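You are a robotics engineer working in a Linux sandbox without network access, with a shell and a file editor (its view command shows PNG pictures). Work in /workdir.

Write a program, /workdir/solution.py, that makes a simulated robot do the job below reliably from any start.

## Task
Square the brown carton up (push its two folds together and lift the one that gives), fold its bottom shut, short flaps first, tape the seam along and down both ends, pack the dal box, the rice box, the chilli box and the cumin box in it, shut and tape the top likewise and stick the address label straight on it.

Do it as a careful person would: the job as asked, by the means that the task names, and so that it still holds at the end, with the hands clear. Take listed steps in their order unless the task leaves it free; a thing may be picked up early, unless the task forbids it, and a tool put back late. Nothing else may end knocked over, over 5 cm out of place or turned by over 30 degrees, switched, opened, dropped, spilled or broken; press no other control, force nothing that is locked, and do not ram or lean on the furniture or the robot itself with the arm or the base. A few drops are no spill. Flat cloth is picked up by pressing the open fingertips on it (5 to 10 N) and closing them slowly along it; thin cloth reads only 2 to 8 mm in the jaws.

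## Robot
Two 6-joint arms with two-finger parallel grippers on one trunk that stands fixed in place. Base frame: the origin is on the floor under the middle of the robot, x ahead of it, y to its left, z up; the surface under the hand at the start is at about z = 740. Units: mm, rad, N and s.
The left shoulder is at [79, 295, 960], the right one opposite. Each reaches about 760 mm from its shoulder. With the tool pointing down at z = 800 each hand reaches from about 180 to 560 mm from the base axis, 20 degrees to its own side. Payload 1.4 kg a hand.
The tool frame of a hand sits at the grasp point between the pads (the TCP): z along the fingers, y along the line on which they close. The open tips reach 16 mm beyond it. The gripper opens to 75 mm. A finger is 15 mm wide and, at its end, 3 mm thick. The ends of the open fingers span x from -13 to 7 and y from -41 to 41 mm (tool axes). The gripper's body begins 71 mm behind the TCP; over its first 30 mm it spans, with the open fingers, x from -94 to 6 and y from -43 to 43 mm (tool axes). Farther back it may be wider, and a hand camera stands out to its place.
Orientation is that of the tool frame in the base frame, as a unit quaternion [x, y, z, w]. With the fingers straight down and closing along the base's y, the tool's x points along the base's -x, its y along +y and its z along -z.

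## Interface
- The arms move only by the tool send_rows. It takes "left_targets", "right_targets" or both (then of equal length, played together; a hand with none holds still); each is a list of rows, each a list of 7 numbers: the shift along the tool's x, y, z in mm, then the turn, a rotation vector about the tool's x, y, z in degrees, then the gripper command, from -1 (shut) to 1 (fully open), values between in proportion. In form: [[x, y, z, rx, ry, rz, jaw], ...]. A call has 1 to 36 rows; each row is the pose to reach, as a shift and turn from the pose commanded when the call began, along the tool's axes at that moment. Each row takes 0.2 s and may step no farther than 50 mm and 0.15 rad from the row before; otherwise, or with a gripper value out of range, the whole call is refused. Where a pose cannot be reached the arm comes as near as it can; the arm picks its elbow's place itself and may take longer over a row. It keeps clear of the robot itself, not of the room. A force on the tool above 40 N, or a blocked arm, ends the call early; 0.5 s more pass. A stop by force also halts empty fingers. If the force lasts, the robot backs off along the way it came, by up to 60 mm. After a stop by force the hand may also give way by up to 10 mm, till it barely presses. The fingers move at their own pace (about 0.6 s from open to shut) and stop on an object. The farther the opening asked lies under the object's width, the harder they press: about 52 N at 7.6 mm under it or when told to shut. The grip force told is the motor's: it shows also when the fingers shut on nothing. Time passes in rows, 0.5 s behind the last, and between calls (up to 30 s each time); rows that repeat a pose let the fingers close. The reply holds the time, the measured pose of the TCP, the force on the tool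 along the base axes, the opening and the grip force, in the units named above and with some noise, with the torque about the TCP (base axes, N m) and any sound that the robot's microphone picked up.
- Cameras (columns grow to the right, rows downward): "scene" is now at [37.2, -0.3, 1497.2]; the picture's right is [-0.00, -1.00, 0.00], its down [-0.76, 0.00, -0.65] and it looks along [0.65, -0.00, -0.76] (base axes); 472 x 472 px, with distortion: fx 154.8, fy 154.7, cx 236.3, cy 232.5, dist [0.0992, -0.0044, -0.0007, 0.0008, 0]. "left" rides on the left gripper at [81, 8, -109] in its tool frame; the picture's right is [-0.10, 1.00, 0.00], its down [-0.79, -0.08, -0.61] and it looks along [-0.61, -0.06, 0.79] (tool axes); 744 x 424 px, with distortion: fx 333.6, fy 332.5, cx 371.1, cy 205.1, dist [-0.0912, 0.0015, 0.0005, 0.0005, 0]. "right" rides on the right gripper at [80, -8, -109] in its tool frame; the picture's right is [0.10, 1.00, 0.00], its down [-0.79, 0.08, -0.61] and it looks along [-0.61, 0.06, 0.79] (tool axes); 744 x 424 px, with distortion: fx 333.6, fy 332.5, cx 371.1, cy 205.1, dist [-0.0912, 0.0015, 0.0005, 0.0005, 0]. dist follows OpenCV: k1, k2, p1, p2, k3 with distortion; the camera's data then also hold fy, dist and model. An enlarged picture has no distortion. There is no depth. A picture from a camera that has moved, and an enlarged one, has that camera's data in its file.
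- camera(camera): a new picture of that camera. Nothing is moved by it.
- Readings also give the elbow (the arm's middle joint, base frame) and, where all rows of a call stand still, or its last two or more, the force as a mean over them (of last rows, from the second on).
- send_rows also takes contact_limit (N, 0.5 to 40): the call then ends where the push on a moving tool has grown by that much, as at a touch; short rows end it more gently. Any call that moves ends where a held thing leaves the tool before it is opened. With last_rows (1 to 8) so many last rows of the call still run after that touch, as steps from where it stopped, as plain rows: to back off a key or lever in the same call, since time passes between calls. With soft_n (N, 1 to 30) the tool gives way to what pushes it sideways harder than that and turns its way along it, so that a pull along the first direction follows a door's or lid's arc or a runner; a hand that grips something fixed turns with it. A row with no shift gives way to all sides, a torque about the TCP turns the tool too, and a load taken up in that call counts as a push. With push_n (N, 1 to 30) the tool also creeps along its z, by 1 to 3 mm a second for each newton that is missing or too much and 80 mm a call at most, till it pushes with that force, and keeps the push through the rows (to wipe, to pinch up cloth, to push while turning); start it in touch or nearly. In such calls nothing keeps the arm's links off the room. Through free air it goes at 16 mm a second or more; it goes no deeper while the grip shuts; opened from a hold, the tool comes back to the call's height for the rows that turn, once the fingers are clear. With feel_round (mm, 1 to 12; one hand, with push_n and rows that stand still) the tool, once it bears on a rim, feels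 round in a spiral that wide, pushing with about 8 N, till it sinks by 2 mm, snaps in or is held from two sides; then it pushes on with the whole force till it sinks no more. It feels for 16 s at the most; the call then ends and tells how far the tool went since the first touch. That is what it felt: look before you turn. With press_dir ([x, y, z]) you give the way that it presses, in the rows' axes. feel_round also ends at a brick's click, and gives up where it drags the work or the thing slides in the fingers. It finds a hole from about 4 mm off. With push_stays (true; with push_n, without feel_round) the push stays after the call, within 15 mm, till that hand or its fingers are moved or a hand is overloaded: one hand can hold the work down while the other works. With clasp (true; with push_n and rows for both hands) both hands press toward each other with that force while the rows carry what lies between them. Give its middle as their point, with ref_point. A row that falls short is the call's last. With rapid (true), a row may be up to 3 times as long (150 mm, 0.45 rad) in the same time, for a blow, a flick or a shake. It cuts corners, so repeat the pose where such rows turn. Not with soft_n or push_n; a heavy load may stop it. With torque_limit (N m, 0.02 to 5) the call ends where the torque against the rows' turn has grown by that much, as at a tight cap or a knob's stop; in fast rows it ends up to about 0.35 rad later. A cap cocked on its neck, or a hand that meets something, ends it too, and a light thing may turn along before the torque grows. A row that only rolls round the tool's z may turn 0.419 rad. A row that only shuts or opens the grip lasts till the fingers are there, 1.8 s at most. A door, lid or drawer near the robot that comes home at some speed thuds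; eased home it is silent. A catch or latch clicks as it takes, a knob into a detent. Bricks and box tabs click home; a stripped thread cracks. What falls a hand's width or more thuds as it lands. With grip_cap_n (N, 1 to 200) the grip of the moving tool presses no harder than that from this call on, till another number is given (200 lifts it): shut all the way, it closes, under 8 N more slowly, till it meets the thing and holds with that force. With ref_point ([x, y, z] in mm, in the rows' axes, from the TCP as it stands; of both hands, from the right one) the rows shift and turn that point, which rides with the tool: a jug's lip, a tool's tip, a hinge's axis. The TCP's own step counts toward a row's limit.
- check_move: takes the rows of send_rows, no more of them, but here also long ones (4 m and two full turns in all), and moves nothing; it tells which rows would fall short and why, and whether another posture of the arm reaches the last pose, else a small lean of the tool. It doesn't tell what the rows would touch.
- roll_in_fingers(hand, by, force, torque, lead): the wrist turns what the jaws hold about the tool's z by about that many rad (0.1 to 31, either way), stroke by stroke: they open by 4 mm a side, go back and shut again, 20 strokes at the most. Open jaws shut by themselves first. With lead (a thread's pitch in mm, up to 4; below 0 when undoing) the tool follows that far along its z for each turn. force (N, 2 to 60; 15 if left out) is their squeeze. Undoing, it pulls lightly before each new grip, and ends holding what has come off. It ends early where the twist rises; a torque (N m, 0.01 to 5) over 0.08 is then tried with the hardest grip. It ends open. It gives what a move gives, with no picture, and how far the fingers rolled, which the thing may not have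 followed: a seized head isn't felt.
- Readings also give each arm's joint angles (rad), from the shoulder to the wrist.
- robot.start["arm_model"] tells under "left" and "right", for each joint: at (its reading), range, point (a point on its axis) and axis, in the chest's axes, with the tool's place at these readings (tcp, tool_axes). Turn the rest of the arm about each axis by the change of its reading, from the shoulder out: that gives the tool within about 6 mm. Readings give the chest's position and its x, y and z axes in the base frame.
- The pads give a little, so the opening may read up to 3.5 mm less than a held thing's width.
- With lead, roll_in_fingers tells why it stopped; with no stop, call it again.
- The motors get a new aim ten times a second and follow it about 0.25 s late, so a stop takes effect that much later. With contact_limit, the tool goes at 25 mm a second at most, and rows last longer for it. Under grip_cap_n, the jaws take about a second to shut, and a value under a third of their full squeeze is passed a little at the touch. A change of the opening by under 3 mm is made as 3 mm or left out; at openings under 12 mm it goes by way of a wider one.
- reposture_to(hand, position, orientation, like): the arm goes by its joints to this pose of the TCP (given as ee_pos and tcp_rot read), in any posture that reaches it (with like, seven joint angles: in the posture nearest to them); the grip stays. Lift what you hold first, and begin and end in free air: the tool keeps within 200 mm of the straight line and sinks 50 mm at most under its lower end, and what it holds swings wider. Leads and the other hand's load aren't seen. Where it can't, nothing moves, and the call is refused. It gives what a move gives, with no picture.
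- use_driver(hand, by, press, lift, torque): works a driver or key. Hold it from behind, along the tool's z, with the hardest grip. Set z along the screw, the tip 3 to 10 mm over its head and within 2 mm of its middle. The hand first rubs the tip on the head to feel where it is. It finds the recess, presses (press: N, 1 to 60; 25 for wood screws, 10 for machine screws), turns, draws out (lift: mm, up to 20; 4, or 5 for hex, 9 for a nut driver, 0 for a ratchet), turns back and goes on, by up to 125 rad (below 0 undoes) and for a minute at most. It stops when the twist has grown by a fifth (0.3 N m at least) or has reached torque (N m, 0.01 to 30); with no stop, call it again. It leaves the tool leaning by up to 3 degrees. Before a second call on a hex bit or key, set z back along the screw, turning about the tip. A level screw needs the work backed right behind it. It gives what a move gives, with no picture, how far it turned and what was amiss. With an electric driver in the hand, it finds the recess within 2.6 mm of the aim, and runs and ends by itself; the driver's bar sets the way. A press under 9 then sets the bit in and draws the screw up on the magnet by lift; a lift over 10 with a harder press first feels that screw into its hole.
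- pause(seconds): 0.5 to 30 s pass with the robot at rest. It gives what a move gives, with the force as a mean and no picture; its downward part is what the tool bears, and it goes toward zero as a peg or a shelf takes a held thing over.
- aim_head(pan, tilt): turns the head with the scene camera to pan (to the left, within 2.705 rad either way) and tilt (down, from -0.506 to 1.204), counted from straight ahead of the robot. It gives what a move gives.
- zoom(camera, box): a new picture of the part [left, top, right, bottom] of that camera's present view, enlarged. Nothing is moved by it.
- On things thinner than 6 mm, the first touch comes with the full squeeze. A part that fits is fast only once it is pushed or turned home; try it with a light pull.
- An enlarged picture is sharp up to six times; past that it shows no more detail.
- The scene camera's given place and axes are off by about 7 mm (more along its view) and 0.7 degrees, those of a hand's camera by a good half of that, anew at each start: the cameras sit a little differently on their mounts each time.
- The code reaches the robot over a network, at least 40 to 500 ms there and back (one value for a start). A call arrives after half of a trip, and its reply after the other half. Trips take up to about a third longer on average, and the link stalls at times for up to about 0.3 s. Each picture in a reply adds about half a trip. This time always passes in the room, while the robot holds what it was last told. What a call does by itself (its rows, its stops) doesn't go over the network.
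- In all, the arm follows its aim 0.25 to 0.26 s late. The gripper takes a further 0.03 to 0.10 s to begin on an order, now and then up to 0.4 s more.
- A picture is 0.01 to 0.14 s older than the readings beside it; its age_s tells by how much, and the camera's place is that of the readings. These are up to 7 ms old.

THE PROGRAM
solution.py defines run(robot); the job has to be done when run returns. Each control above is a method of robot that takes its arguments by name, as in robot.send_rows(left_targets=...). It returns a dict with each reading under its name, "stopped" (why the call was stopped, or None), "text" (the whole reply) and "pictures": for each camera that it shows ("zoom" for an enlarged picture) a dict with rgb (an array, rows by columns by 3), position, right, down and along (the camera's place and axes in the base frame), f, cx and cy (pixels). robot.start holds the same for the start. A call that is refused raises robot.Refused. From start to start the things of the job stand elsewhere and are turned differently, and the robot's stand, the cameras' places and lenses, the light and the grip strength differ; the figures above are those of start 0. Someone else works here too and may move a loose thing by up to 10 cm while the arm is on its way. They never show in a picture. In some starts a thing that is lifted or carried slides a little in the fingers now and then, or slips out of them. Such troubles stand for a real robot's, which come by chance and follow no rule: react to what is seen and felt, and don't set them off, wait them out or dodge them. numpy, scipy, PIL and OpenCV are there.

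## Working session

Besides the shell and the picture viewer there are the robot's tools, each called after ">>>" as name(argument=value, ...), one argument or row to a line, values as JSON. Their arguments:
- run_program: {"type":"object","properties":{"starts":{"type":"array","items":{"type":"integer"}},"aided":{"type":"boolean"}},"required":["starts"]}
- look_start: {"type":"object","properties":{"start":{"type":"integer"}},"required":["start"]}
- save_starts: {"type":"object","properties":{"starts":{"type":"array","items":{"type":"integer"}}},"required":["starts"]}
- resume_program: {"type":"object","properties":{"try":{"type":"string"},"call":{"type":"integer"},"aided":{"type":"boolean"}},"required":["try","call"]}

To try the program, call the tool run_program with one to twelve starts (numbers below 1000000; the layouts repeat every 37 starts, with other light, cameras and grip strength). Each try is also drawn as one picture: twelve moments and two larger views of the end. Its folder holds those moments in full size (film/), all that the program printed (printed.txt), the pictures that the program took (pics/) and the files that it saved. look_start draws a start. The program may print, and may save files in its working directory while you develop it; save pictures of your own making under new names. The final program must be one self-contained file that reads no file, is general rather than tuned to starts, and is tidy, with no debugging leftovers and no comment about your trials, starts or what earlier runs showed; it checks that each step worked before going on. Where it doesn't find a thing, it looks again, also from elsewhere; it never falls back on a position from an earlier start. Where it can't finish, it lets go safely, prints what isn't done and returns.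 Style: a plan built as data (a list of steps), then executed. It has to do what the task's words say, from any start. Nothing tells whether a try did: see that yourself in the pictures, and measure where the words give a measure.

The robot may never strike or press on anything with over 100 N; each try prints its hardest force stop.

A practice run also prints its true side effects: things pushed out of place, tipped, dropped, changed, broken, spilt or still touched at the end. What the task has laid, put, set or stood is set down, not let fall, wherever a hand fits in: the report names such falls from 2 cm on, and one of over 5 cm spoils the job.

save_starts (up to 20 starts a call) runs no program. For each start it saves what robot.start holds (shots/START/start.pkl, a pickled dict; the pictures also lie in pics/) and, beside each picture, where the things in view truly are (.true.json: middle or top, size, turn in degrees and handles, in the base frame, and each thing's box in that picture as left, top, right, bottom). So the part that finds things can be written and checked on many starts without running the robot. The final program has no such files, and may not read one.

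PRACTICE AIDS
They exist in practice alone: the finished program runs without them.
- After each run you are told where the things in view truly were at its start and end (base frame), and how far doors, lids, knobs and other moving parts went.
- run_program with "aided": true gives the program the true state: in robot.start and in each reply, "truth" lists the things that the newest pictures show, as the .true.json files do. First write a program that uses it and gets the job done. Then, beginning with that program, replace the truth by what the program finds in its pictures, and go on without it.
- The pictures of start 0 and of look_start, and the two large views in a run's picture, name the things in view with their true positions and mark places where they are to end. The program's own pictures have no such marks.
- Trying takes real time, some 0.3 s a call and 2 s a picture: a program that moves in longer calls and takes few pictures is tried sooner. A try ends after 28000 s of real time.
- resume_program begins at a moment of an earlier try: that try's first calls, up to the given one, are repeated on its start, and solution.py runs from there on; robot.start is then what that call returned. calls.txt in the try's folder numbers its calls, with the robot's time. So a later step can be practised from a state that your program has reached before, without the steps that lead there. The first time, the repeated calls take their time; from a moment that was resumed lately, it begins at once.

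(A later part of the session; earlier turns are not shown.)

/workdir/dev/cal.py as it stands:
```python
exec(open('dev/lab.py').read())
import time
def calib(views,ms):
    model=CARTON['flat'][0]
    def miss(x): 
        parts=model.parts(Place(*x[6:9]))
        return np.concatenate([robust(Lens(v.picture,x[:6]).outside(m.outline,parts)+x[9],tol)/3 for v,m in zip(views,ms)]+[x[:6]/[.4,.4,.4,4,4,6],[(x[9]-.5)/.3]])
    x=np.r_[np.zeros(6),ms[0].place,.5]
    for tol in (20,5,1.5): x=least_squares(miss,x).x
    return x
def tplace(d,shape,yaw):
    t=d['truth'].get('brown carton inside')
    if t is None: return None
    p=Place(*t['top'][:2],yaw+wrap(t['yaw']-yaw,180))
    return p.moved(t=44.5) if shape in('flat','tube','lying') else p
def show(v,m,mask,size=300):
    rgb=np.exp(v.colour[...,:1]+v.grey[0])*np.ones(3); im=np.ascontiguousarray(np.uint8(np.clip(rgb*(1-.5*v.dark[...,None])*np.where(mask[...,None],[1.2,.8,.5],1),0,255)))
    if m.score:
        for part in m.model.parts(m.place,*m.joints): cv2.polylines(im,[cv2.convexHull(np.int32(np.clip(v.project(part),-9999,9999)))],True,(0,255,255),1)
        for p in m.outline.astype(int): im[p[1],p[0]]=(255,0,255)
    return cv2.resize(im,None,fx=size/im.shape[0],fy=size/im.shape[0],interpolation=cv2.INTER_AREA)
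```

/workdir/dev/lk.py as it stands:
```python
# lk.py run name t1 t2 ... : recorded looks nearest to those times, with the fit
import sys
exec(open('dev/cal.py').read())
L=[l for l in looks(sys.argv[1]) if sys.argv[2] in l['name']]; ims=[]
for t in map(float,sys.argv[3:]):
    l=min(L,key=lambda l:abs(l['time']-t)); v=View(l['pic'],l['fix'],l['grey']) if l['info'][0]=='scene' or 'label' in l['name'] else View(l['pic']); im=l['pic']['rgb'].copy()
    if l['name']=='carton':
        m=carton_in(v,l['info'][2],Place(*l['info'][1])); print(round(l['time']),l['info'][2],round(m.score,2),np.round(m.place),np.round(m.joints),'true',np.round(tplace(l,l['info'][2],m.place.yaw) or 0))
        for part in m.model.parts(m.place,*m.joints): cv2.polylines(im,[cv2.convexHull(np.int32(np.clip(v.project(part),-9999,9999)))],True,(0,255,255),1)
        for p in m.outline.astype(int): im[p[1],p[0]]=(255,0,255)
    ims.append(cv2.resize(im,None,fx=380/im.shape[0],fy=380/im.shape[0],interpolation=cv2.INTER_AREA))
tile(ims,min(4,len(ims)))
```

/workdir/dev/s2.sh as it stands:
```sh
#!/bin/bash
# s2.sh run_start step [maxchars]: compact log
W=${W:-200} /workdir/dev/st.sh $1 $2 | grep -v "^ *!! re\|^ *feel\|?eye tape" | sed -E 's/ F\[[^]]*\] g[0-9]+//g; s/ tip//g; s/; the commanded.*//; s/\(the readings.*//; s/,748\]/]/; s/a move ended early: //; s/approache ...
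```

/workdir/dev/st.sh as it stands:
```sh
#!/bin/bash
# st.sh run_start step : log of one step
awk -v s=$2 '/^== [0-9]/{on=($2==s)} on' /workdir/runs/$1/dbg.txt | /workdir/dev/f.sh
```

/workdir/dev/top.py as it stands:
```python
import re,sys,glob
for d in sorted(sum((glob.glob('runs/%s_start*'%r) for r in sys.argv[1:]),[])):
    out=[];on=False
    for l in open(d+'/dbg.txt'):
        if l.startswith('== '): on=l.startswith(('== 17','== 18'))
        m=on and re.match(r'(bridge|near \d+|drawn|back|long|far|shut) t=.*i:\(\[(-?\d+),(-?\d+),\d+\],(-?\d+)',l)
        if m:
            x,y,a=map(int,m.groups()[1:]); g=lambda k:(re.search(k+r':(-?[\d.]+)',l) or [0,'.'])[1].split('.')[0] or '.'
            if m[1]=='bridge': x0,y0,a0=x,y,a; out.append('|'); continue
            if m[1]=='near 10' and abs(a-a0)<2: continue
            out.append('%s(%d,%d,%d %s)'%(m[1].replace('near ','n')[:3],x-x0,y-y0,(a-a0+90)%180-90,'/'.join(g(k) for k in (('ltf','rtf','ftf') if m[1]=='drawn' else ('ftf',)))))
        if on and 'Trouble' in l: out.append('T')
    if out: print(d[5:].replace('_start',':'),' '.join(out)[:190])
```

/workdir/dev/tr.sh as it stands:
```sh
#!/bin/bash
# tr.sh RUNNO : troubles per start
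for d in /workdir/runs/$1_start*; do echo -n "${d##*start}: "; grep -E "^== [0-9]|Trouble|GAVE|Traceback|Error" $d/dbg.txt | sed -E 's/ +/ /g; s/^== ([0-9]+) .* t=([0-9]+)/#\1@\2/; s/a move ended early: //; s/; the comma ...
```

>>> run_program(
  starts=[41,53,54,55,56,94,59,61,64,112,85,67],
  aided=true,
)

```text
start 41: the program ran to its end; ended at 1870 s after 660 calls; force stops 0; side effects: none; picture: runs/114_start41/film.png
truly, at the start (base frame, mm): dal box middle [520.0, 313.0, 773.0], turned 164.0 degrees; brown carton inside top [452.0, -50.0, 828.0], turned -101.0 degrees; rice box middle [281.0, 185.0, 773.0], turned -150.0 degrees; chilli box middle [656.0, 208.0, 770.0], turned -24.0 degrees; cumin box middle [503.0, 174.0, 770.0], turned -120.0 degrees; address label middle [665.0, -396.0, 815.0], turned -101.0 degrees; brown carton back bottom flap middle [373.0, -208.0, 752.0], turned to 0.0 degrees (shut 90.0, open 0.0); brown carton front bottom flap middle [404.0, -41.0, 742.0], turned to 0.0 degrees (shut 90.0, open 0.0); brown carton left bottom flap middle [414.0, -7.0, 749.0], turned to 0.0 degrees (shut 90.0, open 0.0); brown carton back wall middle [465.0, -226.0, 752.0], turned to 178.0 degrees (shut 90.0, open 0.0); brown carton left wall middle [503.0, -24.0, 749.0], turned to 2.0 degrees (shut 90.0, open 0.0); brown carton back top flap middle [557.0, -243.0, 752.0], turned to 0.0 degrees (shut 90.0, open 0.0); brown carton front top flap middle [588.0, -76.0, 742.0], turned to 0.0 degrees (shut 90.0, open 0.0); red tape gun middle [382.0, -415.0, 769.0], turned 4.0 degrees; brown carton left top flap middle [591.0, -41.0, 749.0], turned to 0.0 degrees (shut 90.0, open 0.0)
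truly, at the end (base frame, mm): cumin box middle [472.0, 90.0, 777.0], turned -86.0 degrees; address label middle [395.0, 33.0, 845.0], turned 1.0 degrees; red tape gun middle [379.0, -414.0, 769.0], turned 3.0 degrees
truly, parts that move: brown carton back bottom flap turns from 90 (shut) to 0 (open) degrees: 0 at the start, 0 to 90.5 on the way, 90 at the end; brown carton front bottom flap turns from 90 (shut) to 0 (open) degrees: 0 at the start, 0 to 90.4 on the way, 90 at the end; brown carton left bottom flap turns from 90 (shut) to 0 (open) degrees: 0 at the start, 0 to 151.9 on the way, 89.7 at the end; brown carton back wall turns from 90 (shut) to 0 (open) degrees: 178 at the start, 45 to 178 on the way, 91.1 at the end; brown carton left wall turns from 90 (shut) to 0 (open) degrees: 2 at the start, 2 to 135 on the way, 88.9 at the end; brown carton back top flap turns from 90 (shut) to 0 (open) degrees: 0 at the start, -2.1 to 90.3 on the way, 90.2 at the end; brown carton front top flap turns from 90 (shut) to 0 (open) degrees: 0 at the start, -3.7 to 90.3 on the way, 90.2 at the end; brown carton left top flap turns from 90 (shut) to 0 (open) degrees: 0 at the start, 0 to 108.5 on the way, 90 at the end

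start 53: the program ran to its end; ended at 1260 s after 462 calls; force stops 0; side effects: none; picture: runs/114_start53/film.png
truly, at the start (base frame, mm): dal box middle [371.0, 428.0, 773.0], turned 86.0 degrees; brown carton inside top [401.0, 131.0, 828.0], turned -102.0 degrees; rice box middle [542.0, 328.0, 773.0], turned 105.0 degrees; chilli box middle [668.0, 253.0, 770.0], turned -30.0 degrees; cumin box middle [648.0, 405.0, 770.0], turned -69.0 degrees; address label middle [752.0, -316.0, 815.0], turned -53.0 degrees; brown carton back bottom flap middle [319.0, -26.0, 752.0], turned to 0.0 degrees (shut 90.0, open 0.0); brown carton back wall middle [411.0, -44.0, 752.0], turned to 178.0 degrees (shut 90.0, open 0.0); brown carton front bottom flap middle [353.0, 141.0, 742.0], turned to 0.0 degrees (shut 90.0, open 0.0); brown carton left bottom flap middle [364.0, 174.0, 749.0], turned to 0.0 degrees (shut 90.0, open 0.0); brown carton back top flap middle [503.0, -63.0, 752.0], turned to 0.0 degrees (shut 90.0, open 0.0); brown carton left wall middle [452.0, 156.0, 749.0], turned to 2.0 degrees (shut 90.0, open 0.0); brown carton front top flap middle [537.0, 103.0, 742.0], turned to 0.0 degrees (shut 90.0, open 0.0); brown carton left top flap middle [540.0, 138.0, 749.0], turned to 0.0 degrees (shut 90.0, open 0.0)
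truly, at the end (base frame, mm): brown carton middle [445.0, 20.0, 742.0], turned -85.0 degrees; dal box middle [371.0, 428.0, 773.0], turned 86.0 degrees; brown carton inside top [401.0, 16.0, 829.0], turned -85.0 degrees; rice box middle [494.0, 461.0, 773.0], turned 95.0 degrees; chilli box middle [668.0, 253.0, 770.0], turned -30.0 degrees; cumin box middle [648.0, 405.0, 770.0], turned -69.0 degrees; address label middle [752.0, -316.0, 815.0], turned -53.0 degrees; red tape gun middle [420.0, -445.0, 769.0], turned 41.0 degrees
truly, parts that move: brown carton back bottom flap turns from 90 (shut) to 0 (open) degrees: 0 at the start, 0 to 0 on the way, 0 at the end; brown carton back wall turns from 90 (shut) to 0 (open) degrees: 178 at the start, 178 to 178 on the way, 178 at the end; brown carton front bottom flap turns from 90 (shut) to 0 (open) degrees: 0 at the start, 0 to 0 on the way, -0 at the end; brown carton left bottom flap turns from 90 (shut) to 0 (open) degrees: 0 at the start, 0 to 0.3 on the way, 0.3 at the end; brown carton back top flap turns from 90 (shut) to 0 (open) degrees: 0 at the start, 0 to 0 on the way, 0 at the end; brown carton left wall turns from 90 (shut) to 0 (open) degrees: 2 at the start, 2 to 2 on the way, 2 at the end; brown carton front top flap turns from 90 (shut) to 0 (open) degrees: 0 at the start, 0 to 0 on the way, 0 at the end; brown carton left top flap turns from 90 (shut) to 0 (open) degrees: 0 at the start, 0 to 0.3 on the way, 0.3 at the end

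start 54: the program ran to its end; ended at 1649 s after 626 calls; force stops 0; side effects: none; picture: runs/114_start54/film.png
truly, at the start (base frame, mm): dal box middle [352.0, 357.0, 773.0], turned 149.0 degrees; brown carton inside top [457.0, 147.0, 828.0], turned -117.0 degrees; rice box middle [372.0, 510.0, 773.0], turned 170.0 degrees; chilli box middle [477.0, 361.0, 770.0], turned 113.0 degrees; cumin box middle [631.0, 359.0, 770.0], turned -28.0 degrees; address label middle [674.0, -233.0, 815.0], turned -88.0 degrees; brown carton back bottom flap middle [336.0, 18.0, 752.0], turned to 0.0 degrees (shut 90.0, open 0.0); brown carton right bottom flap middle [323.0, -15.0, 745.0], turned to -0.0 degrees (shut 90.0, open 0.0); brown carton back wall middle [419.0, -25.0, 752.0], turned to 178.0 degrees (shut 90.0, open 0.0); brown carton front bottom flap middle [413.0, 169.0, 742.0], turned to 0.0 degrees (shut 90.0, open 0.0); brown carton back top flap middle [503.0, -67.0, 752.0], turned to 0.0 degrees (shut 90.0, open 0.0); brown carton left bottom flap middle [433.0, 199.0, 749.0], turned to 0.0 degrees (shut 90.0, open 0.0); brown carton left wall middle [513.0, 158.0, 749.0], turned to 2.0 degrees (shut 90.0, open 0.0); brown carton left top flap middle [593.0, 117.0, 749.0], turned to 0.0 degrees (shut 90.0, open 0.0)
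truly, at the end (base frame, mm): brown carton middle [518.0, 44.0, 792.0], turned -88.0 degrees; cumin box middle [473.0, 116.0, 777.0], turned 91.0 degrees; address label middle [392.0, 40.0, 845.0], turned 1.0 degrees; red tape gun middle [470.0, -359.0, 769.0], turned -3.0 degrees
truly, parts that move: brown carton back bottom flap turns from 90 (shut) to 0 (open) degrees: 0 at the start, -0.8 to 90.5 on the way, 90 at the end; brown carton right bottom flap turns from 90 (shut) to 0 (open) degrees: -0 at the start, -0 to 152.7 on the way, 89.7 at the end; brown carton back wall turns from 90 (shut) to 0 (open) degrees: 178 at the start, 45 to 178 on the way, 90.1 at the end; brown carton front bottom flap turns from 90 (shut) to 0 (open) degrees: 0 at the start, -0.4 to 90.5 on the way, 90 at the end; brown carton back top flap turns from 90 (shut) to 0 (open) degrees: 0 at the start, -3.4 to 90.3 on the way, 90.2 at the end; brown carton left bottom flap turns from 90 (shut) to 0 (open) degrees: 0 at the start, 0 to 151 on the way, 89.7 at the end; brown carton left wall turns from 90 (shut) to 0 (open) degrees: 2 at the start, 2 to 135 on the way, 89.9 at the end; brown carton left top flap turns from 90 (shut) to 0 (open) degrees: 0 at the start, -0.6 to 108.3 on the way, 89.9 at the end

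start 55: the program ran to its end; ended at 1831 s after 706 calls; force stops 0; side effects: kit dal broken; picture: runs/114_start55/film.png
truly, at the start (base frame, mm): dal box middle [427.0, 249.0, 773.0], turned -174.0 degrees; brown carton inside top [364.0, 59.0, 828.0], turned -87.0 degrees; rice box middle [649.0, 213.0, 773.0], turned -96.0 degrees; chilli box middle [471.0, 382.0, 770.0], turned 121.0 degrees; cumin box middle [594.0, 399.0, 770.0], turned 55.0 degrees; address label middle [765.0, -303.0, 815.0], turned -96.0 degrees; brown carton back bottom flap middle [324.0, -114.0, 752.0], turned to 0.0 degrees (shut 90.0, open 0.0); brown carton front bottom flap middle [315.0, 56.0, 742.0], turned to 0.0 degrees (shut 90.0, open 0.0); brown carton left bottom flap middle [316.0, 91.0, 749.0], turned to 0.0 degrees (shut 90.0, open 0.0); brown carton back wall middle [418.0, -108.0, 752.0], turned to 178.0 degrees (shut 90.0, open 0.0); brown carton left wall middle [406.0, 96.0, 749.0], turned to 2.0 degrees (shut 90.0, open 0.0); brown carton back top flap middle [512.0, -103.0, 752.0], turned to 0.0 degrees (shut 90.0, open 0.0); brown carton front top flap middle [502.0, 67.0, 742.0], turned to 0.0 degrees (shut 90.0, open 0.0); brown carton left top flap middle [496.0, 102.0, 749.0], turned to 0.0 degrees (shut 90.0, open 0.0)
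truly, at the end (base frame, mm): cumin box middle [481.0, 107.0, 777.0], turned 89.0 degrees; address label middle [403.0, 52.0, 845.0], turned 2.0 degrees; red tape gun middle [553.0, -412.0, 767.0], turned 20.0 degrees
truly, parts that move: brown carton back bottom flap turns from 90 (shut) to 0 (open) degrees: 0 at the start, 0 to 90.4 on the way, 90 at the end; brown carton front bottom flap turns from 90 (shut) to 0 (open) degrees: 0 at the start, 0 to 90.4 on the way, 90 at the end; brown carton left bottom flap turns from 90 (shut) to 0 (open) degrees: 0 at the start, 0 to 153.4 on the way, 89.7 at the end; brown carton back wall turns from 90 (shut) to 0 (open) degrees: 178 at the start, 45 to 178 on the way, 91.2 at the end; brown carton left wall turns from 90 (shut) to 0 (open) degrees: 2 at the start, 2 to 135 on the way, 88.8 at the end; brown carton back top flap turns from 90 (shut) to 0 (open) degrees: 0 at the start, -2.5 to 90.3 on the way, 90.2 at the end; brown carton front top flap turns from 90 (shut) to 0 (open) degrees: 0 at the start, -3.6 to 90.3 on the way, 90.2 at the end; brown carton left top flap turns from 90 (shut) to 0 (open) degrees: 0 at the start, -1.4 to 106.5 on the way, 89.9 at the end

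start 56: the program ran to its end; ended at 1608 s after 689 calls; force stops 0; side effects: none; picture: runs/114_start56/film.png
truly, at the start (base frame, mm): brown carton middle [399.0, -44.0, 742.0], turned -89.0 degrees; dal box middle [542.0, 183.0, 773.0], turned 64.0 degrees; brown carton inside top [354.0, -44.0, 828.0], turned -89.0 degrees; rice box middle [439.0, 307.0, 773.0], turned -74.0 degrees; chilli box middle [420.0, 195.0, 770.0], turned 172.0 degrees; cumin box middle [598.0, 400.0, 770.0], turned 137.0 degrees; address label middle [761.0, -381.0, 815.0], turned -112.0 degrees; brown carton front bottom flap middle [305.0, -45.0, 742.0], turned to 0.0 degrees (shut 90.0, open 0.0); brown carton back bottom flap middle [307.0, -215.0, 752.0], turned to 0.0 degrees (shut 90.0, open 0.0); brown carton left bottom flap middle [309.0, -10.0, 749.0], turned to 0.0 degrees (shut 90.0, open 0.0); brown carton back wall middle [400.0, -214.0, 752.0], turned to 178.0 degrees (shut 90.0, open 0.0); brown carton left wall middle [399.0, -9.0, 749.0], turned to 2.0 degrees (shut 90.0, open 0.0); brown carton front top flap middle [493.0, -43.0, 742.0], turned to 0.0 degrees (shut 90.0, open 0.0); brown carton back top flap middle [494.0, -213.0, 752.0], turned to 0.0 degrees (shut 90.0, open 0.0); brown carton left top flap middle [489.0, -8.0, 749.0], turned to 0.0 degrees (shut 90.0, open 0.0); red tape gun middle [528.0, -411.0, 769.0], turned 19.0 degrees
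truly, at the end (base frame, mm): brown carton middle [521.0, 27.0, 792.0], turned -91.0 degrees; cumin box middle [479.0, 88.0, 777.0], turned -91.0 degrees; address label middle [397.0, 35.0, 845.0], turned 0.0 degrees; red tape gun middle [535.0, -409.0, 769.0], turned 21.0 degrees
truly, parts that move: brown carton front bottom flap turns from 90 (shut) to 0 (open) degrees: 0 at the start, 0 to 90.4 on the way, 90 at the end; brown carton back bottom flap turns from 90 (shut) to 0 (open) degrees: 0 at the start, 0 to 90.4 on the way, 90 at the end; brown carton left bottom flap turns from 90 (shut) to 0 (open) degrees: 0 at the start, 0 to 154.1 on the way, 89.7 at the end; brown carton back wall turns from 90 (shut) to 0 (open) degrees: 178 at the start, 45 to 178 on the way, 91.1 at the end; brown carton left wall turns from 90 (shut) to 0 (open) degrees: 2 at the start, 2 to 135 on the way, 88.9 at the end; brown carton front top flap turns from 90 (shut) to 0 (open) degrees: 0 at the start, -5 to 90.3 on the way, 90.2 at the end; brown carton back top flap turns from 90 (shut) to 0 (open) degrees: 0 at the start, -3.1 to 90.3 on the way, 90.2 at the end; brown carton left top flap turns from 90 (shut) to 0 (open) degrees: 0 at the start, -0.5 to 105 on the way, 90 at the end

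start 94: the program ran to its end; ended at 1379 s after 540 calls; force stops 0; side effects: none; picture: runs/114_start94/film.png
truly, at the start (base frame, mm): dal box middle [292.0, 272.0, 773.0], turned -93.0 degrees; brown carton inside top [385.0, 90.0, 828.0], turned -122.0 degrees; rice box middle [362.0, 409.0, 773.0], turned 165.0 degrees; chilli box middle [222.0, 157.0, 770.0], turned 97.0 degrees; cumin box middle [649.0, 225.0, 770.0], turned 166.0 degrees; address label middle [647.0, -373.0, 815.0], turned -84.0 degrees; brown carton back bottom flap middle [253.0, -28.0, 752.0], turned to 0.0 degrees (shut 90.0, open 0.0); brown carton back wall middle [332.0, -78.0, 752.0], turned to 178.0 degrees (shut 90.0, open 0.0); brown carton back top flap middle [412.0, -127.0, 752.0], turned to 0.0 degrees (shut 90.0, open 0.0); brown carton left bottom flap middle [365.0, 144.0, 749.0], turned to 0.0 degrees (shut 90.0, open 0.0); brown carton front bottom flap middle [343.0, 116.0, 742.0], turned to 0.0 degrees (shut 90.0, open 0.0); brown carton left wall middle [441.0, 96.0, 749.0], turned to 2.0 degrees (shut 90.0, open 0.0); brown carton front top flap middle [502.0, 17.0, 742.0], turned to 0.0 degrees (shut 90.0, open 0.0); brown carton left top flap middle [517.0, 49.0, 749.0], turned to 0.0 degrees (shut 90.0, open 0.0)
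truly, at the end (base frame, mm): brown carton middle [362.0, 31.0, 792.0], turned 92.0 degrees; dal box middle [504.0, 71.0, 780.0], turned -92.0 degrees; rice box middle [418.0, 90.0, 780.0], turned 87.0 degrees; chilli box middle [222.0, 157.0, 770.0], turned 97.0 degrees; cumin box middle [472.0, 439.0, 770.0], turned 174.0 degrees; address label middle [647.0, -373.0, 815.0], turned -84.0 degrees; red tape gun middle [337.0, -558.0, 769.0], turned -126.0 degrees
truly, parts that move: brown carton back bottom flap turns from 90 (shut) to 0 (open) degrees: 0 at the start, 0 to 90.4 on the way, 90.2 at the end; brown carton back wall turns from 90 (shut) to 0 (open) degrees: 178 at the start, 45 to 178 on the way, 87.9 at the end; brown carton back top flap turns from 90 (shut) to 0 (open) degrees: 0 at the start, -2.9 to 7.4 on the way, -1.4 at the end; brown carton left bottom flap turns from 90 (shut) to 0 (open) degrees: 0 at the start, 0 to 154.7 on the way, 90.4 at the end; brown carton front bottom flap turns from 90 (shut) to 0 (open) degrees: 0 at the start, 0 to 90.4 on the way, 90.2 at the end; brown carton left wall turns from 90 (shut) to 0 (open) degrees: 2 at the start, 2 to 135 on the way, 92.1 at the end; brown carton front top flap turns from 90 (shut) to 0 (open) degrees: 0 at the start, -1.7 to 8.9 on the way, -1.3 at the end; brown carton left top flap turns from 90 (shut) to 0 (open) degrees: 0 at the start, -0.1 to 1.8 on the way, 1.5 at the end

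start 59: the program ran to its end; ended at 1698 s after 638 calls; force stops 0; side effects: none; picture: runs/114_start59/film.png
truly, at the start (base frame, mm): brown carton middle [361.0, 1.0, 742.0], turned -60.0 degrees; dal box middle [431.0, 297.0, 773.0], turned -60.0 degrees; brown carton inside top [322.0, -21.0, 828.0], turned -60.0 degrees; rice box middle [271.0, 366.0, 773.0], turned -9.0 degrees; chilli box middle [532.0, 103.0, 770.0], turned -115.0 degrees; cumin box middle [583.0, 305.0, 770.0], turned -32.0 degrees; address label middle [628.0, -363.0, 815.0], turned -110.0 degrees; brown carton left bottom flap middle [266.0, -13.0, 749.0], turned to 0.0 degrees (shut 90.0, open 0.0); brown carton front bottom flap middle [280.0, -46.0, 742.0], turned to 0.0 degrees (shut 90.0, open 0.0); brown carton left wall middle [344.0, 31.0, 749.0], turned to 2.0 degrees (shut 90.0, open 0.0); brown carton back bottom flap middle [364.0, -193.0, 752.0], turned to 0.0 degrees (shut 90.0, open 0.0); brown carton left top flap middle [422.0, 76.0, 749.0], turned to 0.0 degrees (shut 90.0, open 0.0); brown carton back wall middle [446.0, -147.0, 752.0], turned to 178.0 degrees (shut 90.0, open 0.0); brown carton front top flap middle [443.0, 47.0, 742.0], turned to 0.0 degrees (shut 90.0, open 0.0); brown carton back top flap middle [527.0, -100.0, 752.0], turned to 0.0 degrees (shut 90.0, open 0.0)
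truly, at the end (base frame, mm): brown carton inside top [437.0, 15.0, 748.0], turned -92.0 degrees; cumin box middle [486.0, 72.0, 777.0], turned 89.0 degrees; address label middle [397.0, 24.0, 845.0], turned -2.0 degrees; red tape gun middle [374.0, -494.0, 769.0], turned 6.0 degrees
truly, parts that move: brown carton left bottom flap turns from 90 (shut) to 0 (open) degrees: 0 at the start, 0 to 151.2 on the way, 89.7 at the end; brown carton front bottom flap turns from 90 (shut) to 0 (open) degrees: 0 at the start, 0 to 90.4 on the way, 90 at the end; brown carton left wall turns from 90 (shut) to 0 (open) degrees: 2 at the start, 2 to 135 on the way, 88.8 at the end; brown carton back bottom flap turns from 90 (shut) to 0 (open) degrees: 0 at the start, 0 to 90.3 on the way, 90 at the end; brown carton left top flap turns from 90 (shut) to 0 (open) degrees: 0 at the start, 0 to 106.2 on the way, 89.9 at the end; brown carton back wall turns from 90 (shut) to 0 (open) degrees: 178 at the start, 45 to 178 on the way, 91.2 at the end; brown carton front top flap turns from 90 (shut) to 0 (open) degrees: 0 at the start, -3.6 to 90.3 on the way, 90.2 at the end; brown carton back top flap turns from 90 (shut) to 0 (open) degrees: 0 at the start, -2.2 to 90.3 on the way, 90.2 at the end

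start 61: the program ran to its end; ended at 1720 s after 735 calls; force stops 0; side effects: none; picture: runs/114_start61/film.png
truly, at the start (base frame, mm): dal box middle [260.0, 369.0, 773.0], turned 92.0 degrees; brown carton inside top [417.0, 160.0, 828.0], turned -80.0 degrees; rice box middle [361.0, 415.0, 773.0], turned -115.0 degrees; chilli box middle [504.0, 368.0, 770.0], turned -142.0 degrees; cumin box middle [663.0, 381.0, 770.0], turned -92.0 degrees; address label middle [637.0, -240.0, 815.0], turned -106.0 degrees; brown carton back bottom flap middle [397.0, -16.0, 752.0], turned to 0.0 degrees (shut 90.0, open 0.0); brown carton front bottom flap middle [369.0, 152.0, 742.0], turned to 0.0 degrees (shut 90.0, open 0.0); brown carton left bottom flap middle [367.0, 187.0, 749.0], turned to 0.0 degrees (shut 90.0, open 0.0); brown carton back wall middle [490.0, 0.0, 752.0], turned to 178.0 degrees (shut 90.0, open 0.0); brown carton left wall middle [455.0, 202.0, 749.0], turned to 2.0 degrees (shut 90.0, open 0.0); brown carton left top flap middle [544.0, 217.0, 749.0], turned to 0.0 degrees (shut 90.0, open 0.0); brown carton back top flap middle [582.0, 16.0, 752.0], turned to 0.0 degrees (shut 90.0, open 0.0); brown carton front top flap middle [554.0, 183.0, 742.0], turned to 0.0 degrees (shut 90.0, open 0.0); red tape gun middle [393.0, -346.0, 769.0], turned 4.0 degrees
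truly, at the end (base frame, mm): brown carton middle [528.0, 13.0, 792.0], turned -92.0 degrees; cumin box middle [487.0, 91.0, 777.0], turned 86.0 degrees; address label middle [400.0, 17.0, 845.0], turned -4.0 degrees; red tape gun middle [420.0, -381.0, 767.0], turned 4.0 degrees
truly, parts that move: brown carton back bottom flap turns from 90 (shut) to 0 (open) degrees: 0 at the start, -1.4 to 90.4 on the way, 90 at the end; brown carton front bottom flap turns from 90 (shut) to 0 (open) degrees: 0 at the start, -0.8 to 90.4 on the way, 90 at the end; brown carton left bottom flap turns from 90 (shut) to 0 (open) degrees: 0 at the start, 0 to 151.4 on the way, 89.7 at the end; brown carton back wall turns from 90 (shut) to 0 (open) degrees: 178 at the start, 45 to 178 on the way, 90.4 at the end; brown carton left wall turns from 90 (shut) to 0 (open) degrees: 2 at the start, 2 to 135 on the way, 89.6 at the end; brown carton left top flap turns from 90 (shut) to 0 (open) degrees: 0 at the start, -2 to 107.3 on the way, 89.9 at the end; brown carton back top flap turns from 90 (shut) to 0 (open) degrees: 0 at the start, -1.3 to 90.3 on the way, 90.2 at the end; brown carton front top flap turns from 90 (shut) to 0 (open) degrees: 0 at the start, -2.6 to 90.3 on the way, 90.2 at the end

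start 64: the program ran to its end; ended at 1866 s after 735 calls; force stops 0; side effects: none; picture: runs/114_start64/film.png
truly, at the start (base frame, mm): brown carton middle [364.0, 41.0, 742.0], turned -87.0 degrees; dal box middle [276.0, 278.0, 773.0], turned 88.0 degrees; brown carton inside top [319.0, 38.0, 828.0], turned -87.0 degrees; rice box middle [368.0, 357.0, 773.0], turned -91.0 degrees; chilli box middle [516.0, 217.0, 770.0], turned -178.0 degrees; cumin box middle [622.0, 404.0, 770.0], turned 176.0 degrees; address label middle [634.0, -313.0, 815.0], turned -101.0 degrees; brown carton front bottom flap middle [270.0, 35.0, 742.0], turned to 0.0 degrees (shut 90.0, open 0.0); brown carton left bottom flap middle [272.0, 71.0, 749.0], turned to 0.0 degrees (shut 90.0, open 0.0); brown carton back bottom flap middle [280.0, -134.0, 752.0], turned to 0.0 degrees (shut 90.0, open 0.0); brown carton left wall middle [362.0, 76.0, 749.0], turned to 2.0 degrees (shut 90.0, open 0.0); brown carton back wall middle [374.0, -129.0, 752.0], turned to 178.0 degrees (shut 90.0, open 0.0); brown carton left top flap middle [451.0, 81.0, 749.0], turned to 0.0 degrees (shut 90.0, open 0.0); brown carton front top flap middle [457.0, 46.0, 742.0], turned to 0.0 degrees (shut 90.0, open 0.0); brown carton back top flap middle [467.0, -123.0, 752.0], turned to 0.0 degrees (shut 90.0, open 0.0); red tape gun middle [392.0, -369.0, 769.0], turned 17.0 degrees
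truly, at the end (base frame, mm): cumin box middle [460.0, 107.0, 777.0], turned -87.0 degrees; address label middle [374.0, 50.0, 845.0], turned 2.0 degrees; red tape gun middle [392.0, -372.0, 769.0], turned 17.0 degrees
truly, parts that move: brown carton front bottom flap turns from 90 (shut) to 0 (open) degrees: 0 at the start, 0 to 90.4 on the way, 90 at the end; brown carton left bottom flap turns from 90 (shut) to 0 (open) degrees: 0 at the start, 0 to 151.2 on the way, 89.7 at the end; brown carton back bottom flap turns from 90 (shut) to 0 (open) degrees: 0 at the start, 0 to 90.4 on the way, 90 at the end; brown carton left wall turns from 90 (shut) to 0 (open) degrees: 2 at the start, 2 to 135 on the way, 90.9 at the end; brown carton back wall turns from 90 (shut) to 0 (open) degrees: 178 at the start, 45 to 178 on the way, 89.1 at the end; brown carton left top flap turns from 90 (shut) to 0 (open) degrees: 0 at the start, 0 to 101.9 on the way, 89.9 at the end; brown carton front top flap turns from 90 (shut) to 0 (open) degrees: 0 at the start, -3 to 90.3 on the way, 90.2 at the end; brown carton back top flap turns from 90 (shut) to 0 (open) degrees: 0 at the start, -2.2 to 90.3 on the way, 90.2 at the end

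start 112: the program ran to its end; ended at 1186 s after 529 calls; force stops 0; side effects: kit rice on the floor; kit rice was dropped, not set down; rice box was let fall 75 cm into its place; picture: runs/114_start112/film.png
truly, at the start (base frame, mm): dal box middle [343.0, 328.0, 773.0], turned -91.0 degrees; brown carton inside top [468.0, -34.0, 828.0], turned -109.0 degrees; rice box middle [603.0, 177.0, 773.0], turned -172.0 degrees; chilli box middle [718.0, 269.0, 770.0], turned -42.0 degrees; cumin box middle [384.0, 216.0, 770.0], turned 122.0 degrees; address label middle [687.0, -345.0, 815.0], turned -90.0 degrees; brown carton left bottom flap middle [437.0, 14.0, 749.0], turned to 0.0 degrees (shut 90.0, open 0.0); red tape gun middle [491.0, -461.0, 769.0], turned 10.0 degrees; brown carton front bottom flap middle [422.0, -18.0, 742.0], turned to 0.0 degrees (shut 90.0, open 0.0); brown carton right bottom flap middle [359.0, -213.0, 745.0], turned to -0.0 degrees (shut 90.0, open 0.0); brown carton left wall middle [522.0, -15.0, 749.0], turned to 2.0 degrees (shut 90.0, open 0.0); brown carton right wall middle [444.0, -242.0, 745.0], turned to 2.0 degrees (shut 90.0, open 0.0); brown carton back bottom flap middle [366.0, -178.0, 752.0], turned to 0.0 degrees (shut 90.0, open 0.0); brown carton back wall middle [455.0, -209.0, 752.0], turned to 178.0 degrees (shut 90.0, open 0.0); brown carton back top flap middle [544.0, -239.0, 752.0], turned to 0.0 degrees (shut 90.0, open 0.0); brown carton left top flap middle [607.0, -44.0, 749.0], turned to 0.0 degrees (shut 90.0, open 0.0)
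truly, at the end (base frame, mm): brown carton middle [362.0, 43.0, 792.0], turned 89.0 degrees; dal box middle [474.0, 93.0, 780.0], turned -83.0 degrees; brown carton inside top [449.0, 41.0, 748.0], turned 89.0 degrees; rice box middle [311.0, 686.0, 33.0], turned -20.0 degrees; chilli box middle [718.0, 269.0, 770.0], turned -42.0 degrees; cumin box middle [622.0, 296.0, 770.0], turned -88.0 degrees; address label middle [687.0, -345.0, 815.0], turned -90.0 degrees; red tape gun middle [381.0, -523.0, 769.0], turned -104.0 degrees
truly, parts that move: brown carton left bottom flap turns from 90 (shut) to 0 (open) degrees: 0 at the start, 0 to 151.1 on the way, 90 at the end; brown carton front bottom flap turns from 90 (shut) to 0 (open) degrees: 0 at the start, 0 to 90.4 on the way, 90.2 at the end; brown carton right bottom flap turns from 90 (shut) to 0 (open) degrees: -0 at the start, -0 to 150.9 on the way, 90 at the end; brown carton left wall turns from 90 (shut) to 0 (open) degrees: 2 at the start, 2 to 135 on the way, 89.8 at the end; brown carton right wall turns from 90 (shut) to 0 (open) degrees: 2 at the start, 2 to 135 on the way, 89.8 at the end; brown carton back bottom flap turns from 90 (shut) to 0 (open) degrees: 0 at the start, 0 to 90.4 on the way, 90.2 at the end; brown carton back wall turns from 90 (shut) to 0 (open) degrees: 178 at the start, 45 to 178 on the way, 90.2 at the end; brown carton back top flap turns from 90 (shut) to 0 (open) degrees: 0 at the start, -3.5 to 5.1 on the way, 1.2 at the end

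start 85: the program ran to its end; ended at 609 s after 224 calls; force stops 1, the hardest at 40 N; side effects: none; picture: runs/114_start85/film.png
truly, at the start (base frame, mm): dal box middle [279.0, 425.0, 773.0], turned -20.0 degrees; brown carton inside top [337.0, 115.0, 828.0], turned -90.0 degrees; rice box middle [567.0, 187.0, 773.0], turned -68.0 degrees; chilli box middle [505.0, 316.0, 770.0], turned -74.0 degrees; cumin box middle [583.0, 342.0, 770.0], turned 98.0 degrees; address label middle [587.0, -245.0, 815.0], turned -90.0 degrees; brown carton back bottom flap middle [288.0, -55.0, 752.0], turned to 0.0 degrees (shut 90.0, open 0.0); brown carton back wall middle [382.0, -55.0, 752.0], turned to 178.0 degrees (shut 90.0, open 0.0); brown carton front bottom flap middle [288.0, 115.0, 742.0], turned to 0.0 degrees (shut 90.0, open 0.0); brown carton left bottom flap middle [292.0, 150.0, 749.0], turned to 0.0 degrees (shut 90.0, open 0.0); brown carton left wall middle [382.0, 150.0, 749.0], turned to 2.0 degrees (shut 90.0, open 0.0); brown carton back top flap middle [476.0, -55.0, 752.0], turned to 0.0 degrees (shut 90.0, open 0.0); brown carton front top flap middle [476.0, 115.0, 742.0], turned to 0.0 degrees (shut 90.0, open 0.0); brown carton left top flap middle [472.0, 150.0, 749.0], turned to 0.0 degrees (shut 90.0, open 0.0); red tape gun middle [391.0, -361.0, 769.0], turned 10.0 degrees
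truly, at the end (base frame, mm): brown carton middle [363.0, -148.0, 876.0], turned -103.0 degrees; dal box middle [279.0, 425.0, 773.0], turned -20.0 degrees; brown carton inside top [447.0, -168.0, 921.0], turned -103.0 degrees; rice box middle [462.0, 431.0, 773.0], turned -90.0 degrees; chilli box middle [347.0, 486.0, 770.0], turned -45.0 degrees; cumin box middle [583.0, 342.0, 770.0], turned 98.0 degrees; address label middle [587.0, -245.0, 815.0], turned -90.0 degrees; red tape gun middle [344.0, -452.0, 769.0], turned 33.0 degrees; brown carton right wall middle [419.0, -290.0, 876.0], turned to 87.7 degrees (shut 90.0, open 0.0); brown carton right bottom flap middle [430.0, -248.0, 923.0], turned to 90.7 degrees (shut 90.0, open 0.0); brown carton right top flap middle [419.0, -290.0, 787.0], turned to 0.6 degrees (shut 90.0, open 0.0); brown carton front bottom flap middle [396.0, -156.0, 953.0], turned to 53.3 degrees (shut 90.0, open 0.0); brown carton back bottom flap middle [508.0, -189.0, 964.0], turned to 31.3 degrees (shut 90.0, open 0.0)
truly, parts that move: brown carton back bottom flap turns from 90 (shut) to 0 (open) degrees: 0 at the start, 0 to 69.8 on the way, 31.3 at the end; brown carton back wall turns from 90 (shut) to 0 (open) degrees: 178 at the start, 45 to 178 on the way, 92.3 at the end; brown carton front bottom flap turns from 90 (shut) to 0 (open) degrees: 0 at the start, 0 to 90.4 on the way, 53.3 at the end; brown carton left bottom flap turns from 90 (shut) to 0 (open) degrees: 0 at the start, 0 to 152.2 on the way, 92 at the end; brown carton left wall turns from 90 (shut) to 0 (open) degrees: 2 at the start, 2 to 135 on the way, 87.7 at the end; brown carton back top flap turns from 90 (shut) to 0 (open) degrees: 0 at the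 start, -1.3 to 7.3 on the way, 0.6 at the end; brown carton front top flap turns from 90 (shut) to 0 (open) degrees: 0 at the start, -4.1 to 11.3 on the way, -1.1 at the end; brown carton left top flap turns from 90 (shut) to 0 (open) degrees: 0 at the start, -0.4 to 0 on the way, -0.3 at the end

start 67: the program ran to its end; ended at 191 s after 248 calls; force stops 0; side effects: none; picture: runs/114_start67/film.png
truly, at the start (base frame, mm): brown carton middle [239.0, -204.0, 742.0], turned -132.0 degrees; dal box middle [458.0, 119.0, 773.0], turned -3.0 degrees; brown carton inside top [206.0, -174.0, 828.0], turned -132.0 degrees; rice box middle [364.0, -48.0, 773.0], turned -129.0 degrees; chilli box middle [501.0, -43.0, 770.0], turned 127.0 degrees; cumin box middle [569.0, -193.0, 770.0], turned -109.0 degrees; address label middle [141.0, -662.0, 815.0], turned -158.0 degrees; brown carton back top flap middle [197.0, -393.0, 752.0], turned to 0.0 degrees (shut 90.0, open 0.0); leaflet middle [475.0, -512.0, 873.0], turned -136.0 degrees; brown carton front top flap middle [309.0, -266.0, 742.0], turned to 0.0 degrees (shut 90.0, open 0.0); brown carton back wall middle [126.0, -331.0, 752.0], turned to 178.0 degrees (shut 90.0, open 0.0); brown carton left top flap middle [330.0, -237.0, 749.0], turned to 0.0 degrees (shut 90.0, open 0.0); brown carton left wall middle [262.0, -177.0, 749.0], turned to 2.0 degrees (shut 90.0, open 0.0); label feeder middle [150.0, -686.0, 777.0], turned -158.0 degrees; brown carton back bottom flap middle [56.0, -269.0, 752.0], turned to 0.0 degrees (shut 90.0, open 0.0); red tape gun middle [-28.0, -481.0, 769.0], turned -32.0 degrees
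truly, at the end (base frame, mm): brown carton middle [239.0, -204.0, 742.0], turned -132.0 degrees; dal box middle [458.0, 119.0, 773.0], turned -3.0 degrees; brown carton inside top [206.0, -174.0, 828.0], turned -132.0 degrees; rice box middle [364.0, -48.0, 773.0], turned -129.0 degrees; chilli box middle [501.0, -43.0, 770.0], turned 127.0 degrees; cumin box middle [569.0, -193.0, 770.0], turned -109.0 degrees; address label middle [141.0, -662.0, 815.0], turned -158.0 degrees; leaflet middle [475.0, -512.0, 873.0], turned -136.0 degrees; label feeder middle [150.0, -686.0, 777.0], turned -158.0 degrees; brown carton back top flap middle [197.0, -393.0, 752.0], turned to 0.0 degrees (shut 90.0, open 0.0); brown carton back wall middle [126.0, -331.0, 752.0], turned to 178.0 degrees (shut 90.0, open 0.0); red tape gun middle [-28.0, -481.0, 769.0], turned -32.0 degrees; brown carton front top flap middle [309.0, -266.0, 742.0], turned to 0.0 degrees (shut 90.0, open 0.0); brown carton left top flap middle [330.0, -237.0, 749.0], turned to 0.0 degrees (shut 90.0, open 0.0)
truly, parts that move: brown carton back top flap turns from 90 (shut) to 0 (open) degrees: 0 at the start, 0 to 0 on the way, 0 at the end; brown carton front top flap turns from 90 (shut) to 0 (open) degrees: 0 at the start, 0 to 0 on the way, 0 at the end; brown carton back wall turns from 90 (shut) to 0 (open) degrees: 178 at the start, 178 to 178 on the way, 178 at the end; brown carton left top flap turns from 90 (shut) to 0 (open) degrees: 0 at the start, 0 to 0 on the way, 0 at the end; brown carton left wall turns from 90 (shut) to 0 (open) degrees: 2 at the start, 2 to 2 on the way, 2 at the end; brown carton back bottom flap turns from 90 (shut) to 0 (open) degrees: 0 at the start, 0 to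 0 on the way, 0 at the end; light switch rocker turns from -7 (shut) to 7 (open) degrees: 7 at the start, 7 to 7 on the way, 7 at the end; brown carton left bottom flap turns from 90 (shut) to 0 (open) degrees: 0 at the start, 0 to 0 on the way, 0 at the end
```

```bash
cd /workdir; dev/tr.sh 114 | cut -c1-300; python3 dev/top.py 114 | cut -c1-110
```

```text
112: #14@1049 cannot find the rice box; #14@1049 cannot find the rice box; #14@1049 cannot find the rice box; #14@1049 == GAVE UP; 
41: 
53: #2@82 the folds did not give; #2@82 the folds did not give; #2@82 the folds did not give; #2@82 == GAVE UP; 
54: 
55: 
56: 
59: 
61: 
64: 
67: #0@0 cannot find the carton; #0@0 cannot find the tape gun; #0@0 cannot find the tape gun; #0@0 == GAVE UP; 
85: #6@330 the long flaps are not down; #6@330  10 (left hand): force at 40 N ; #6@330 the near long flap did not fold; #6@330 == GAVE UP; 
94: #15@914 could not take the chilli box; #15@914 could not take the chilli box; #15@914 could not take the chilli box; #15@914 == GAVE UP; 
114:41 | n60(0,0,0 74) dra(2,0,0 ./86/50) lon(0,9,1 .) far(3,9,3 41) shu(2,8,2 .)
114:54 | n60(0,0,0 54) dra(0,0,1 85/85/35) lon(-5,13,4 .) far(-6,11,2 49) shu(-6,11,2 .)
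114:55 | n60(0,0,0 51) dra(1,0,0 ./84/41) lon(5,8,3 .) far(7,11,5 43) shu(4,10,3 .)
114:56 | n60(0,0,0 51) dra(8,1,1 87/85/40) lon(14,5,4 .) far(19,6,6 41) shu(14,5,3 .)
114:59 | n60(0,0,0 51) dra(0,0,0 ./84/37) lon(-1,5,1 .) far(-1,6,2 41) shu(-4,5,0 .)
114:61 | n60(0,0,0 52) dra(0,0,0 86/85/33) lon(-8,7,2 .) far(-10,7,1 48) shu(-10,7,1 .)
114:64 | n60(0,0,0 49) dra(1,0,0 85/./42) lon(1,3,1 .) far(6,5,3 51) shu(5,5,3 .)
```

```bash
cd /workdir && dev/s2.sh 114_start53 2 1500; echo; dev/s2.sh 114_start85 5 500; dev/s2.sh 114_start85 6 1800
```

```text
== 2 square the carton up call 93 t=82; ?eye carton lying 0.97 [-0] [450 141 78] err [20 1 0];raised -0 t=82 i:([401,131,828],-102); ?eye carton lying 0.97 [0] [450 142 78] err [21 1 0]; ?eye carton lying 0.97 [-3] [449 86 92] err [17 7 0]; ?eye carton lying 0.97 [-2] [449 83 93] err [18 6 1];p32 25 t=160 l[425 161 751] e[0 -1 1] | r[438 -142 844] e[-2 0 -3] i:([395,45,829],-85);bent t=184 l[436 341 899] e[0 -2 -1] | r[440 57 845] e[0 -1 2] i:([395,45,829],-85); ?eye carton lying 0.97 [-3] [445 67 96] err [17 7 1];raised -3 t=192 i:([395,45,829],-85); ?eye carton lying 0.97 [-3] [445 67 96] err [17 7 1];p32 27 t=208 l[420 147 752] e[0 -1 1] | r[446 -155 843] e[-2 1 -2] i:([392,30,829],-83);bent t=232 l[419 324 899] e[-1 -1 -1] | r[438 41 845] e[0 0 2] i:([392,30,829],-83); ?eye carton lying 0.97 [-3] [442 53 98] err [17 8 1];raised -3 t=240 i:([392,30,829],-83); ?eye carton lying 0.97 [-2] [442 53 98] err [17 8 1]; ?eye carton lying 0.97 [-3] [446 58 96] err [17 8 1];p32 25 t=273 l[422 139 753] e[1 -1 1] | r[447 -164 846] e[-1 0 -2] i:([394,25,828],-83);bent t=297 l[420 316 899] e[-1 -1 -1] | r[438 33 845] e[0 0 1] i:([394,25,828],-83); ?eye carton lying 0.97 [-3] [444 48 97] err [17 8 0];raised -3 t=305 i:([394,25,828],-83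); ?eye carton lying 0.97 [-3] [444 48 97] err [16 8 0]; ?eye carton lying 0.97 [-3] [446 57 95] err [17 7 0];p32 27 t=337 l[422 138 752] e[1 -1 1] | r[445 -164 843] e[-2 1 -3] i:([393,23,828],-83);bent t=362 l[422 315 899] e[0 -2 -1] | r[437 32 845] e[-1 0


== 5 fold the short flaps of the bottom call 137 t=286; ?eye carton stand 0.97 [0 1 2 -0 7] [425 14 79] err [10 -2 -1];shear 7 t=286 i:([425,4,921],-100);span 175 t=298 l[444 102 982] e[12 10 13] | r[409 -70 979] e[9 -5 13] i:([428,10,921],-100) lbf:33.8 rbf:35.8;short t=317 l[442 93 885] e[0 -32 18] | r[410 -71 879] e[14 29 16] i:([428,11,921],-99) lbf:152.2 rbf:150.3;

== 6 fold the long flaps of the bottom call 145 t=330;long t=357 l[378 -13 943] e[29 -43 78] | r[529 -18 972] e[10 -3 0] i:([437,4,921],-99) lbf:92.7 bbf:5.4 ftf:-4.1 btf:4.3;far t=381 l[347 -7 906] e[-3 3 -7] | r[508 -28 965] e[76 8 110] i:([451,-5,932],-107) lbf:92.6 fbf:52 bbf:69.1 ftf:11.3; ?eye carton bottom follow [477 -11 73] err [1 25 0];held t=399 l[497 43 961] e[34 -42 137] | r[510 -30 964] e[78 7 109] i:([453,-6,931],-107) lbf:92.6 fbf:55 bbf:69.1;held t=413 l[497 42 962] e[36 -43 137] | r[511 -31 964] e[79 5 109] i:([454,-7,931],-107) lbf:92.6 fbf:60.6 bbf:69;held t=427 l[498 41 961] e[38 -44 135] | r[512 -32 963] e[79 5 108] i:([455,-7,931],-107) lbf:92.5 fbf:65.1 bbf:69.4;>> Trouble: the long flaps are not down; moved carton [477 -11 73] [403 -9 66];long t=482 l[374 -19 944] e[46 -37 75] | r[483 -57 971] e[-1 2 -1] i:([406,-8,921],-112) lbf:92.2 bbf:40.8; ?eye carton bottom follow [388 -10 68] err [-1 -8 -0]; ?eye carton bottom follow [388 -11 68] err [-2 -8 0];far t=506 l[294 -2 914] e[1 1 1] | r[403 -22 956] e[45 40 108] i:([416,-14,921],-131) lbf:92.2 fbf:65.6 bbf:68 ftf:2.4;goal {'l': [543, 51, 809]} t=521 l[586 22 887] e[0 0 0] |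 r[408 -18 982] e[0 0 0] i:([419,-18,921],-134) lbf:92.2 fbf:57.4 bbf:53.8;>> Trouble: stopped in row 10 (left hand): the force on the tool passed its limit at 40 N ; ?eye carton bottom ajar 0.82 [1 1 89 89 -23] [455 -115 21] err [30 3 -56]; moved carton [421 -13 49] [455 -115 21];long t=579 l[437 -123 967] e[24 -47 93] | r[479 -213 959] e[1 -5 -12] i:([456,-156,921],-116) fbf:64.8 bbf:25.7 btf:7.3;>> Trouble: the near long flap did not fold; ## 597 left hand out of reach, : row 4 (row 4: joint 4 at its end (1 is at the shoulder); short by 8 mm and 0.017 rad);== GAVE UP;
```

```bash
cd /workdir && grep "fix" runs/114_start53/dbg.txt; head -8 runs/114_start53/err.txt | cut -c1-100; for d in runs/114_* runs/109_*; do echo $d $(grep "carton lying" $d/err.txt | head -1 | sed 's/.*\] \[/[/') $(grep -h "carton stand" $d/err.txt | head -1 | sed 's/.*\] \[/[/') $(grep fix $d/dbg.txt); done | cut -c6-; python3 dev/lk.py 114_start53 carton 82
```

```text
   fix [-0.03 -0.44  0.19  0.02 -1.02  4.19]
40 carton lying 0.96 [1.] [450. 143.  78.] [22.  1.  0.]
40 tape gun None 0.91 0 [ 425. -354.  364.] [  3. -20.   1.]
40 label None 0.97 [815.] [ 753. -297.   36.] [ 13. -14.  -1.]
40 dal box None 0.94 (100, 50, 66) [377. 454.  86.] [26.  4.  0.]
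40 rice box None 0.95 (100, 50, 66) [550. 356. -73.] [-25. -15.   2.]
40 chilli box None 0.97 (85, 45, 60) [679. 277. -31.] [ -2. -26.  -1.]
40 cumin box None 0.95 (85, 45, 60) [658. 434. 114.] [23. 20.  3.]
52 rice box None 0.96 (100, 50, 66) [550. 353. 105.] [22. 14. -0.]
114_start112 [ 2. -1. 1.] [17. -3. 0.] fix [-0.15 -0.38 -0.39 1.16 3.62 14.79]
114_start41 [-2. 1. 0.] [-15. -3. -0.] fix [-0.03 -0.07 -0.81 5.76 -0.77 -1.13]
114_start53 [22. 1. 0.] fix [-0.03 -0.44 0.19 0.02 -1.02 4.19]
114_start54 [ 1. 4. -0.] [-7. 2. 0.] fix [ 0.12 -0.1 -0.36 5.5 4.21 2.81]
114_start55 [0. 3. 1.] [ 7. 1. -1.] fix [ 0.48 0.27 -0.21 0.68 -1.72 3.93]
114_start56 [-4. 3. -0.] [ 3. 2. -1.] fix [ -0.16 -0.16 -0.32 1.82 -0.87 -11.55]
114_start59 [-0. 1. -0.] [-4. -0. 0.] fix [ 0.17 0.61 -0.36 6.81 -5.64 -1.39]
114_start61 [-5. 2. -0.] [-6. -0. -0.] fix [-0.43 0.89 0.27 8.31 -0.25 2.55]
114_start64 [-2. 1. 1.] [-0. -1. 0.] fix [-0.04 -0.4 -0.35 6.5 -0.89 11.07]
114_start67 [ 3. -1. 2.] fix [ 0.15 -0.01 0.01 0. -0.73 -1.01] fix [ 0.15 -0.01 0.02 0. -0.71 -0.99]
114_start85 [-2. 4. 0.] [10. -2. -1.] fix [ 0.02 0.1 -0.22 2.69 -2.03 -6.36]
114_start94 [ 1. -1. 1.] [0. 0. 1.] fix [0.01 0.38 0.13 5.1 3.69 3.32]
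109_start44 [-1. 6. 1.] fix [-0.23 -0.13 0.53 1.71 -3.03 1.14]
109_start46 [-2. 0. 0.] [-2. -2. -0.] fix [ 0.98 -0.27 -0.1 1.13 -10.01 2.99]
109_start47 [-6. 3. -0.] [-12. 0. 0.] fix [ -0.41 -0.15 0.23 -0.63 -2.75 -10.21]
109_start48 [-3. 3. 1.] [12. -2. 0.] fix [ 0.12 -0.65 0.84 0.17 -1.35 8.41]
109_start49 [-2. 1. 1.] [-10. -2. 0.] fix [ 0.26 0.3 0.78 2.68 -2.94 5.03]
109_start50 [-3. -2. 1.] [-7. -0. -0.] fix [ 0.21 -0.73 0.18 0. -3.23 -4.27]
109_start51 [-2. -1. 1.] [-15. -2. 0.] fix [ 0.25 -0.12 -0.02 -6.94 -5.77 2.22]
109_start52 [-0. 1. 0.] [ 0. -1. -0.] fix [-0.31 -0.19 0.38 3.62 2.89 11.47]
109_start75 [3. 4. 1.] [7. 2. 0.] fix [-0.15 -0.49 0.98 0.03 -0.53 -6.57]
109_start79 [-3. 2. 1.] [-12. -2. 0.] fix [ 0. -0.48 0.34 0.37 -0.48 1.35]
109_start99 [-4. 5. 1.] [-23. -1. 0.] fix [ 0. -0.42 0.59 1.05 -3.08 -9.82]
82 lying 0.97 [450. 141.  78.] [-0.] true [445. 122.  78.]
```

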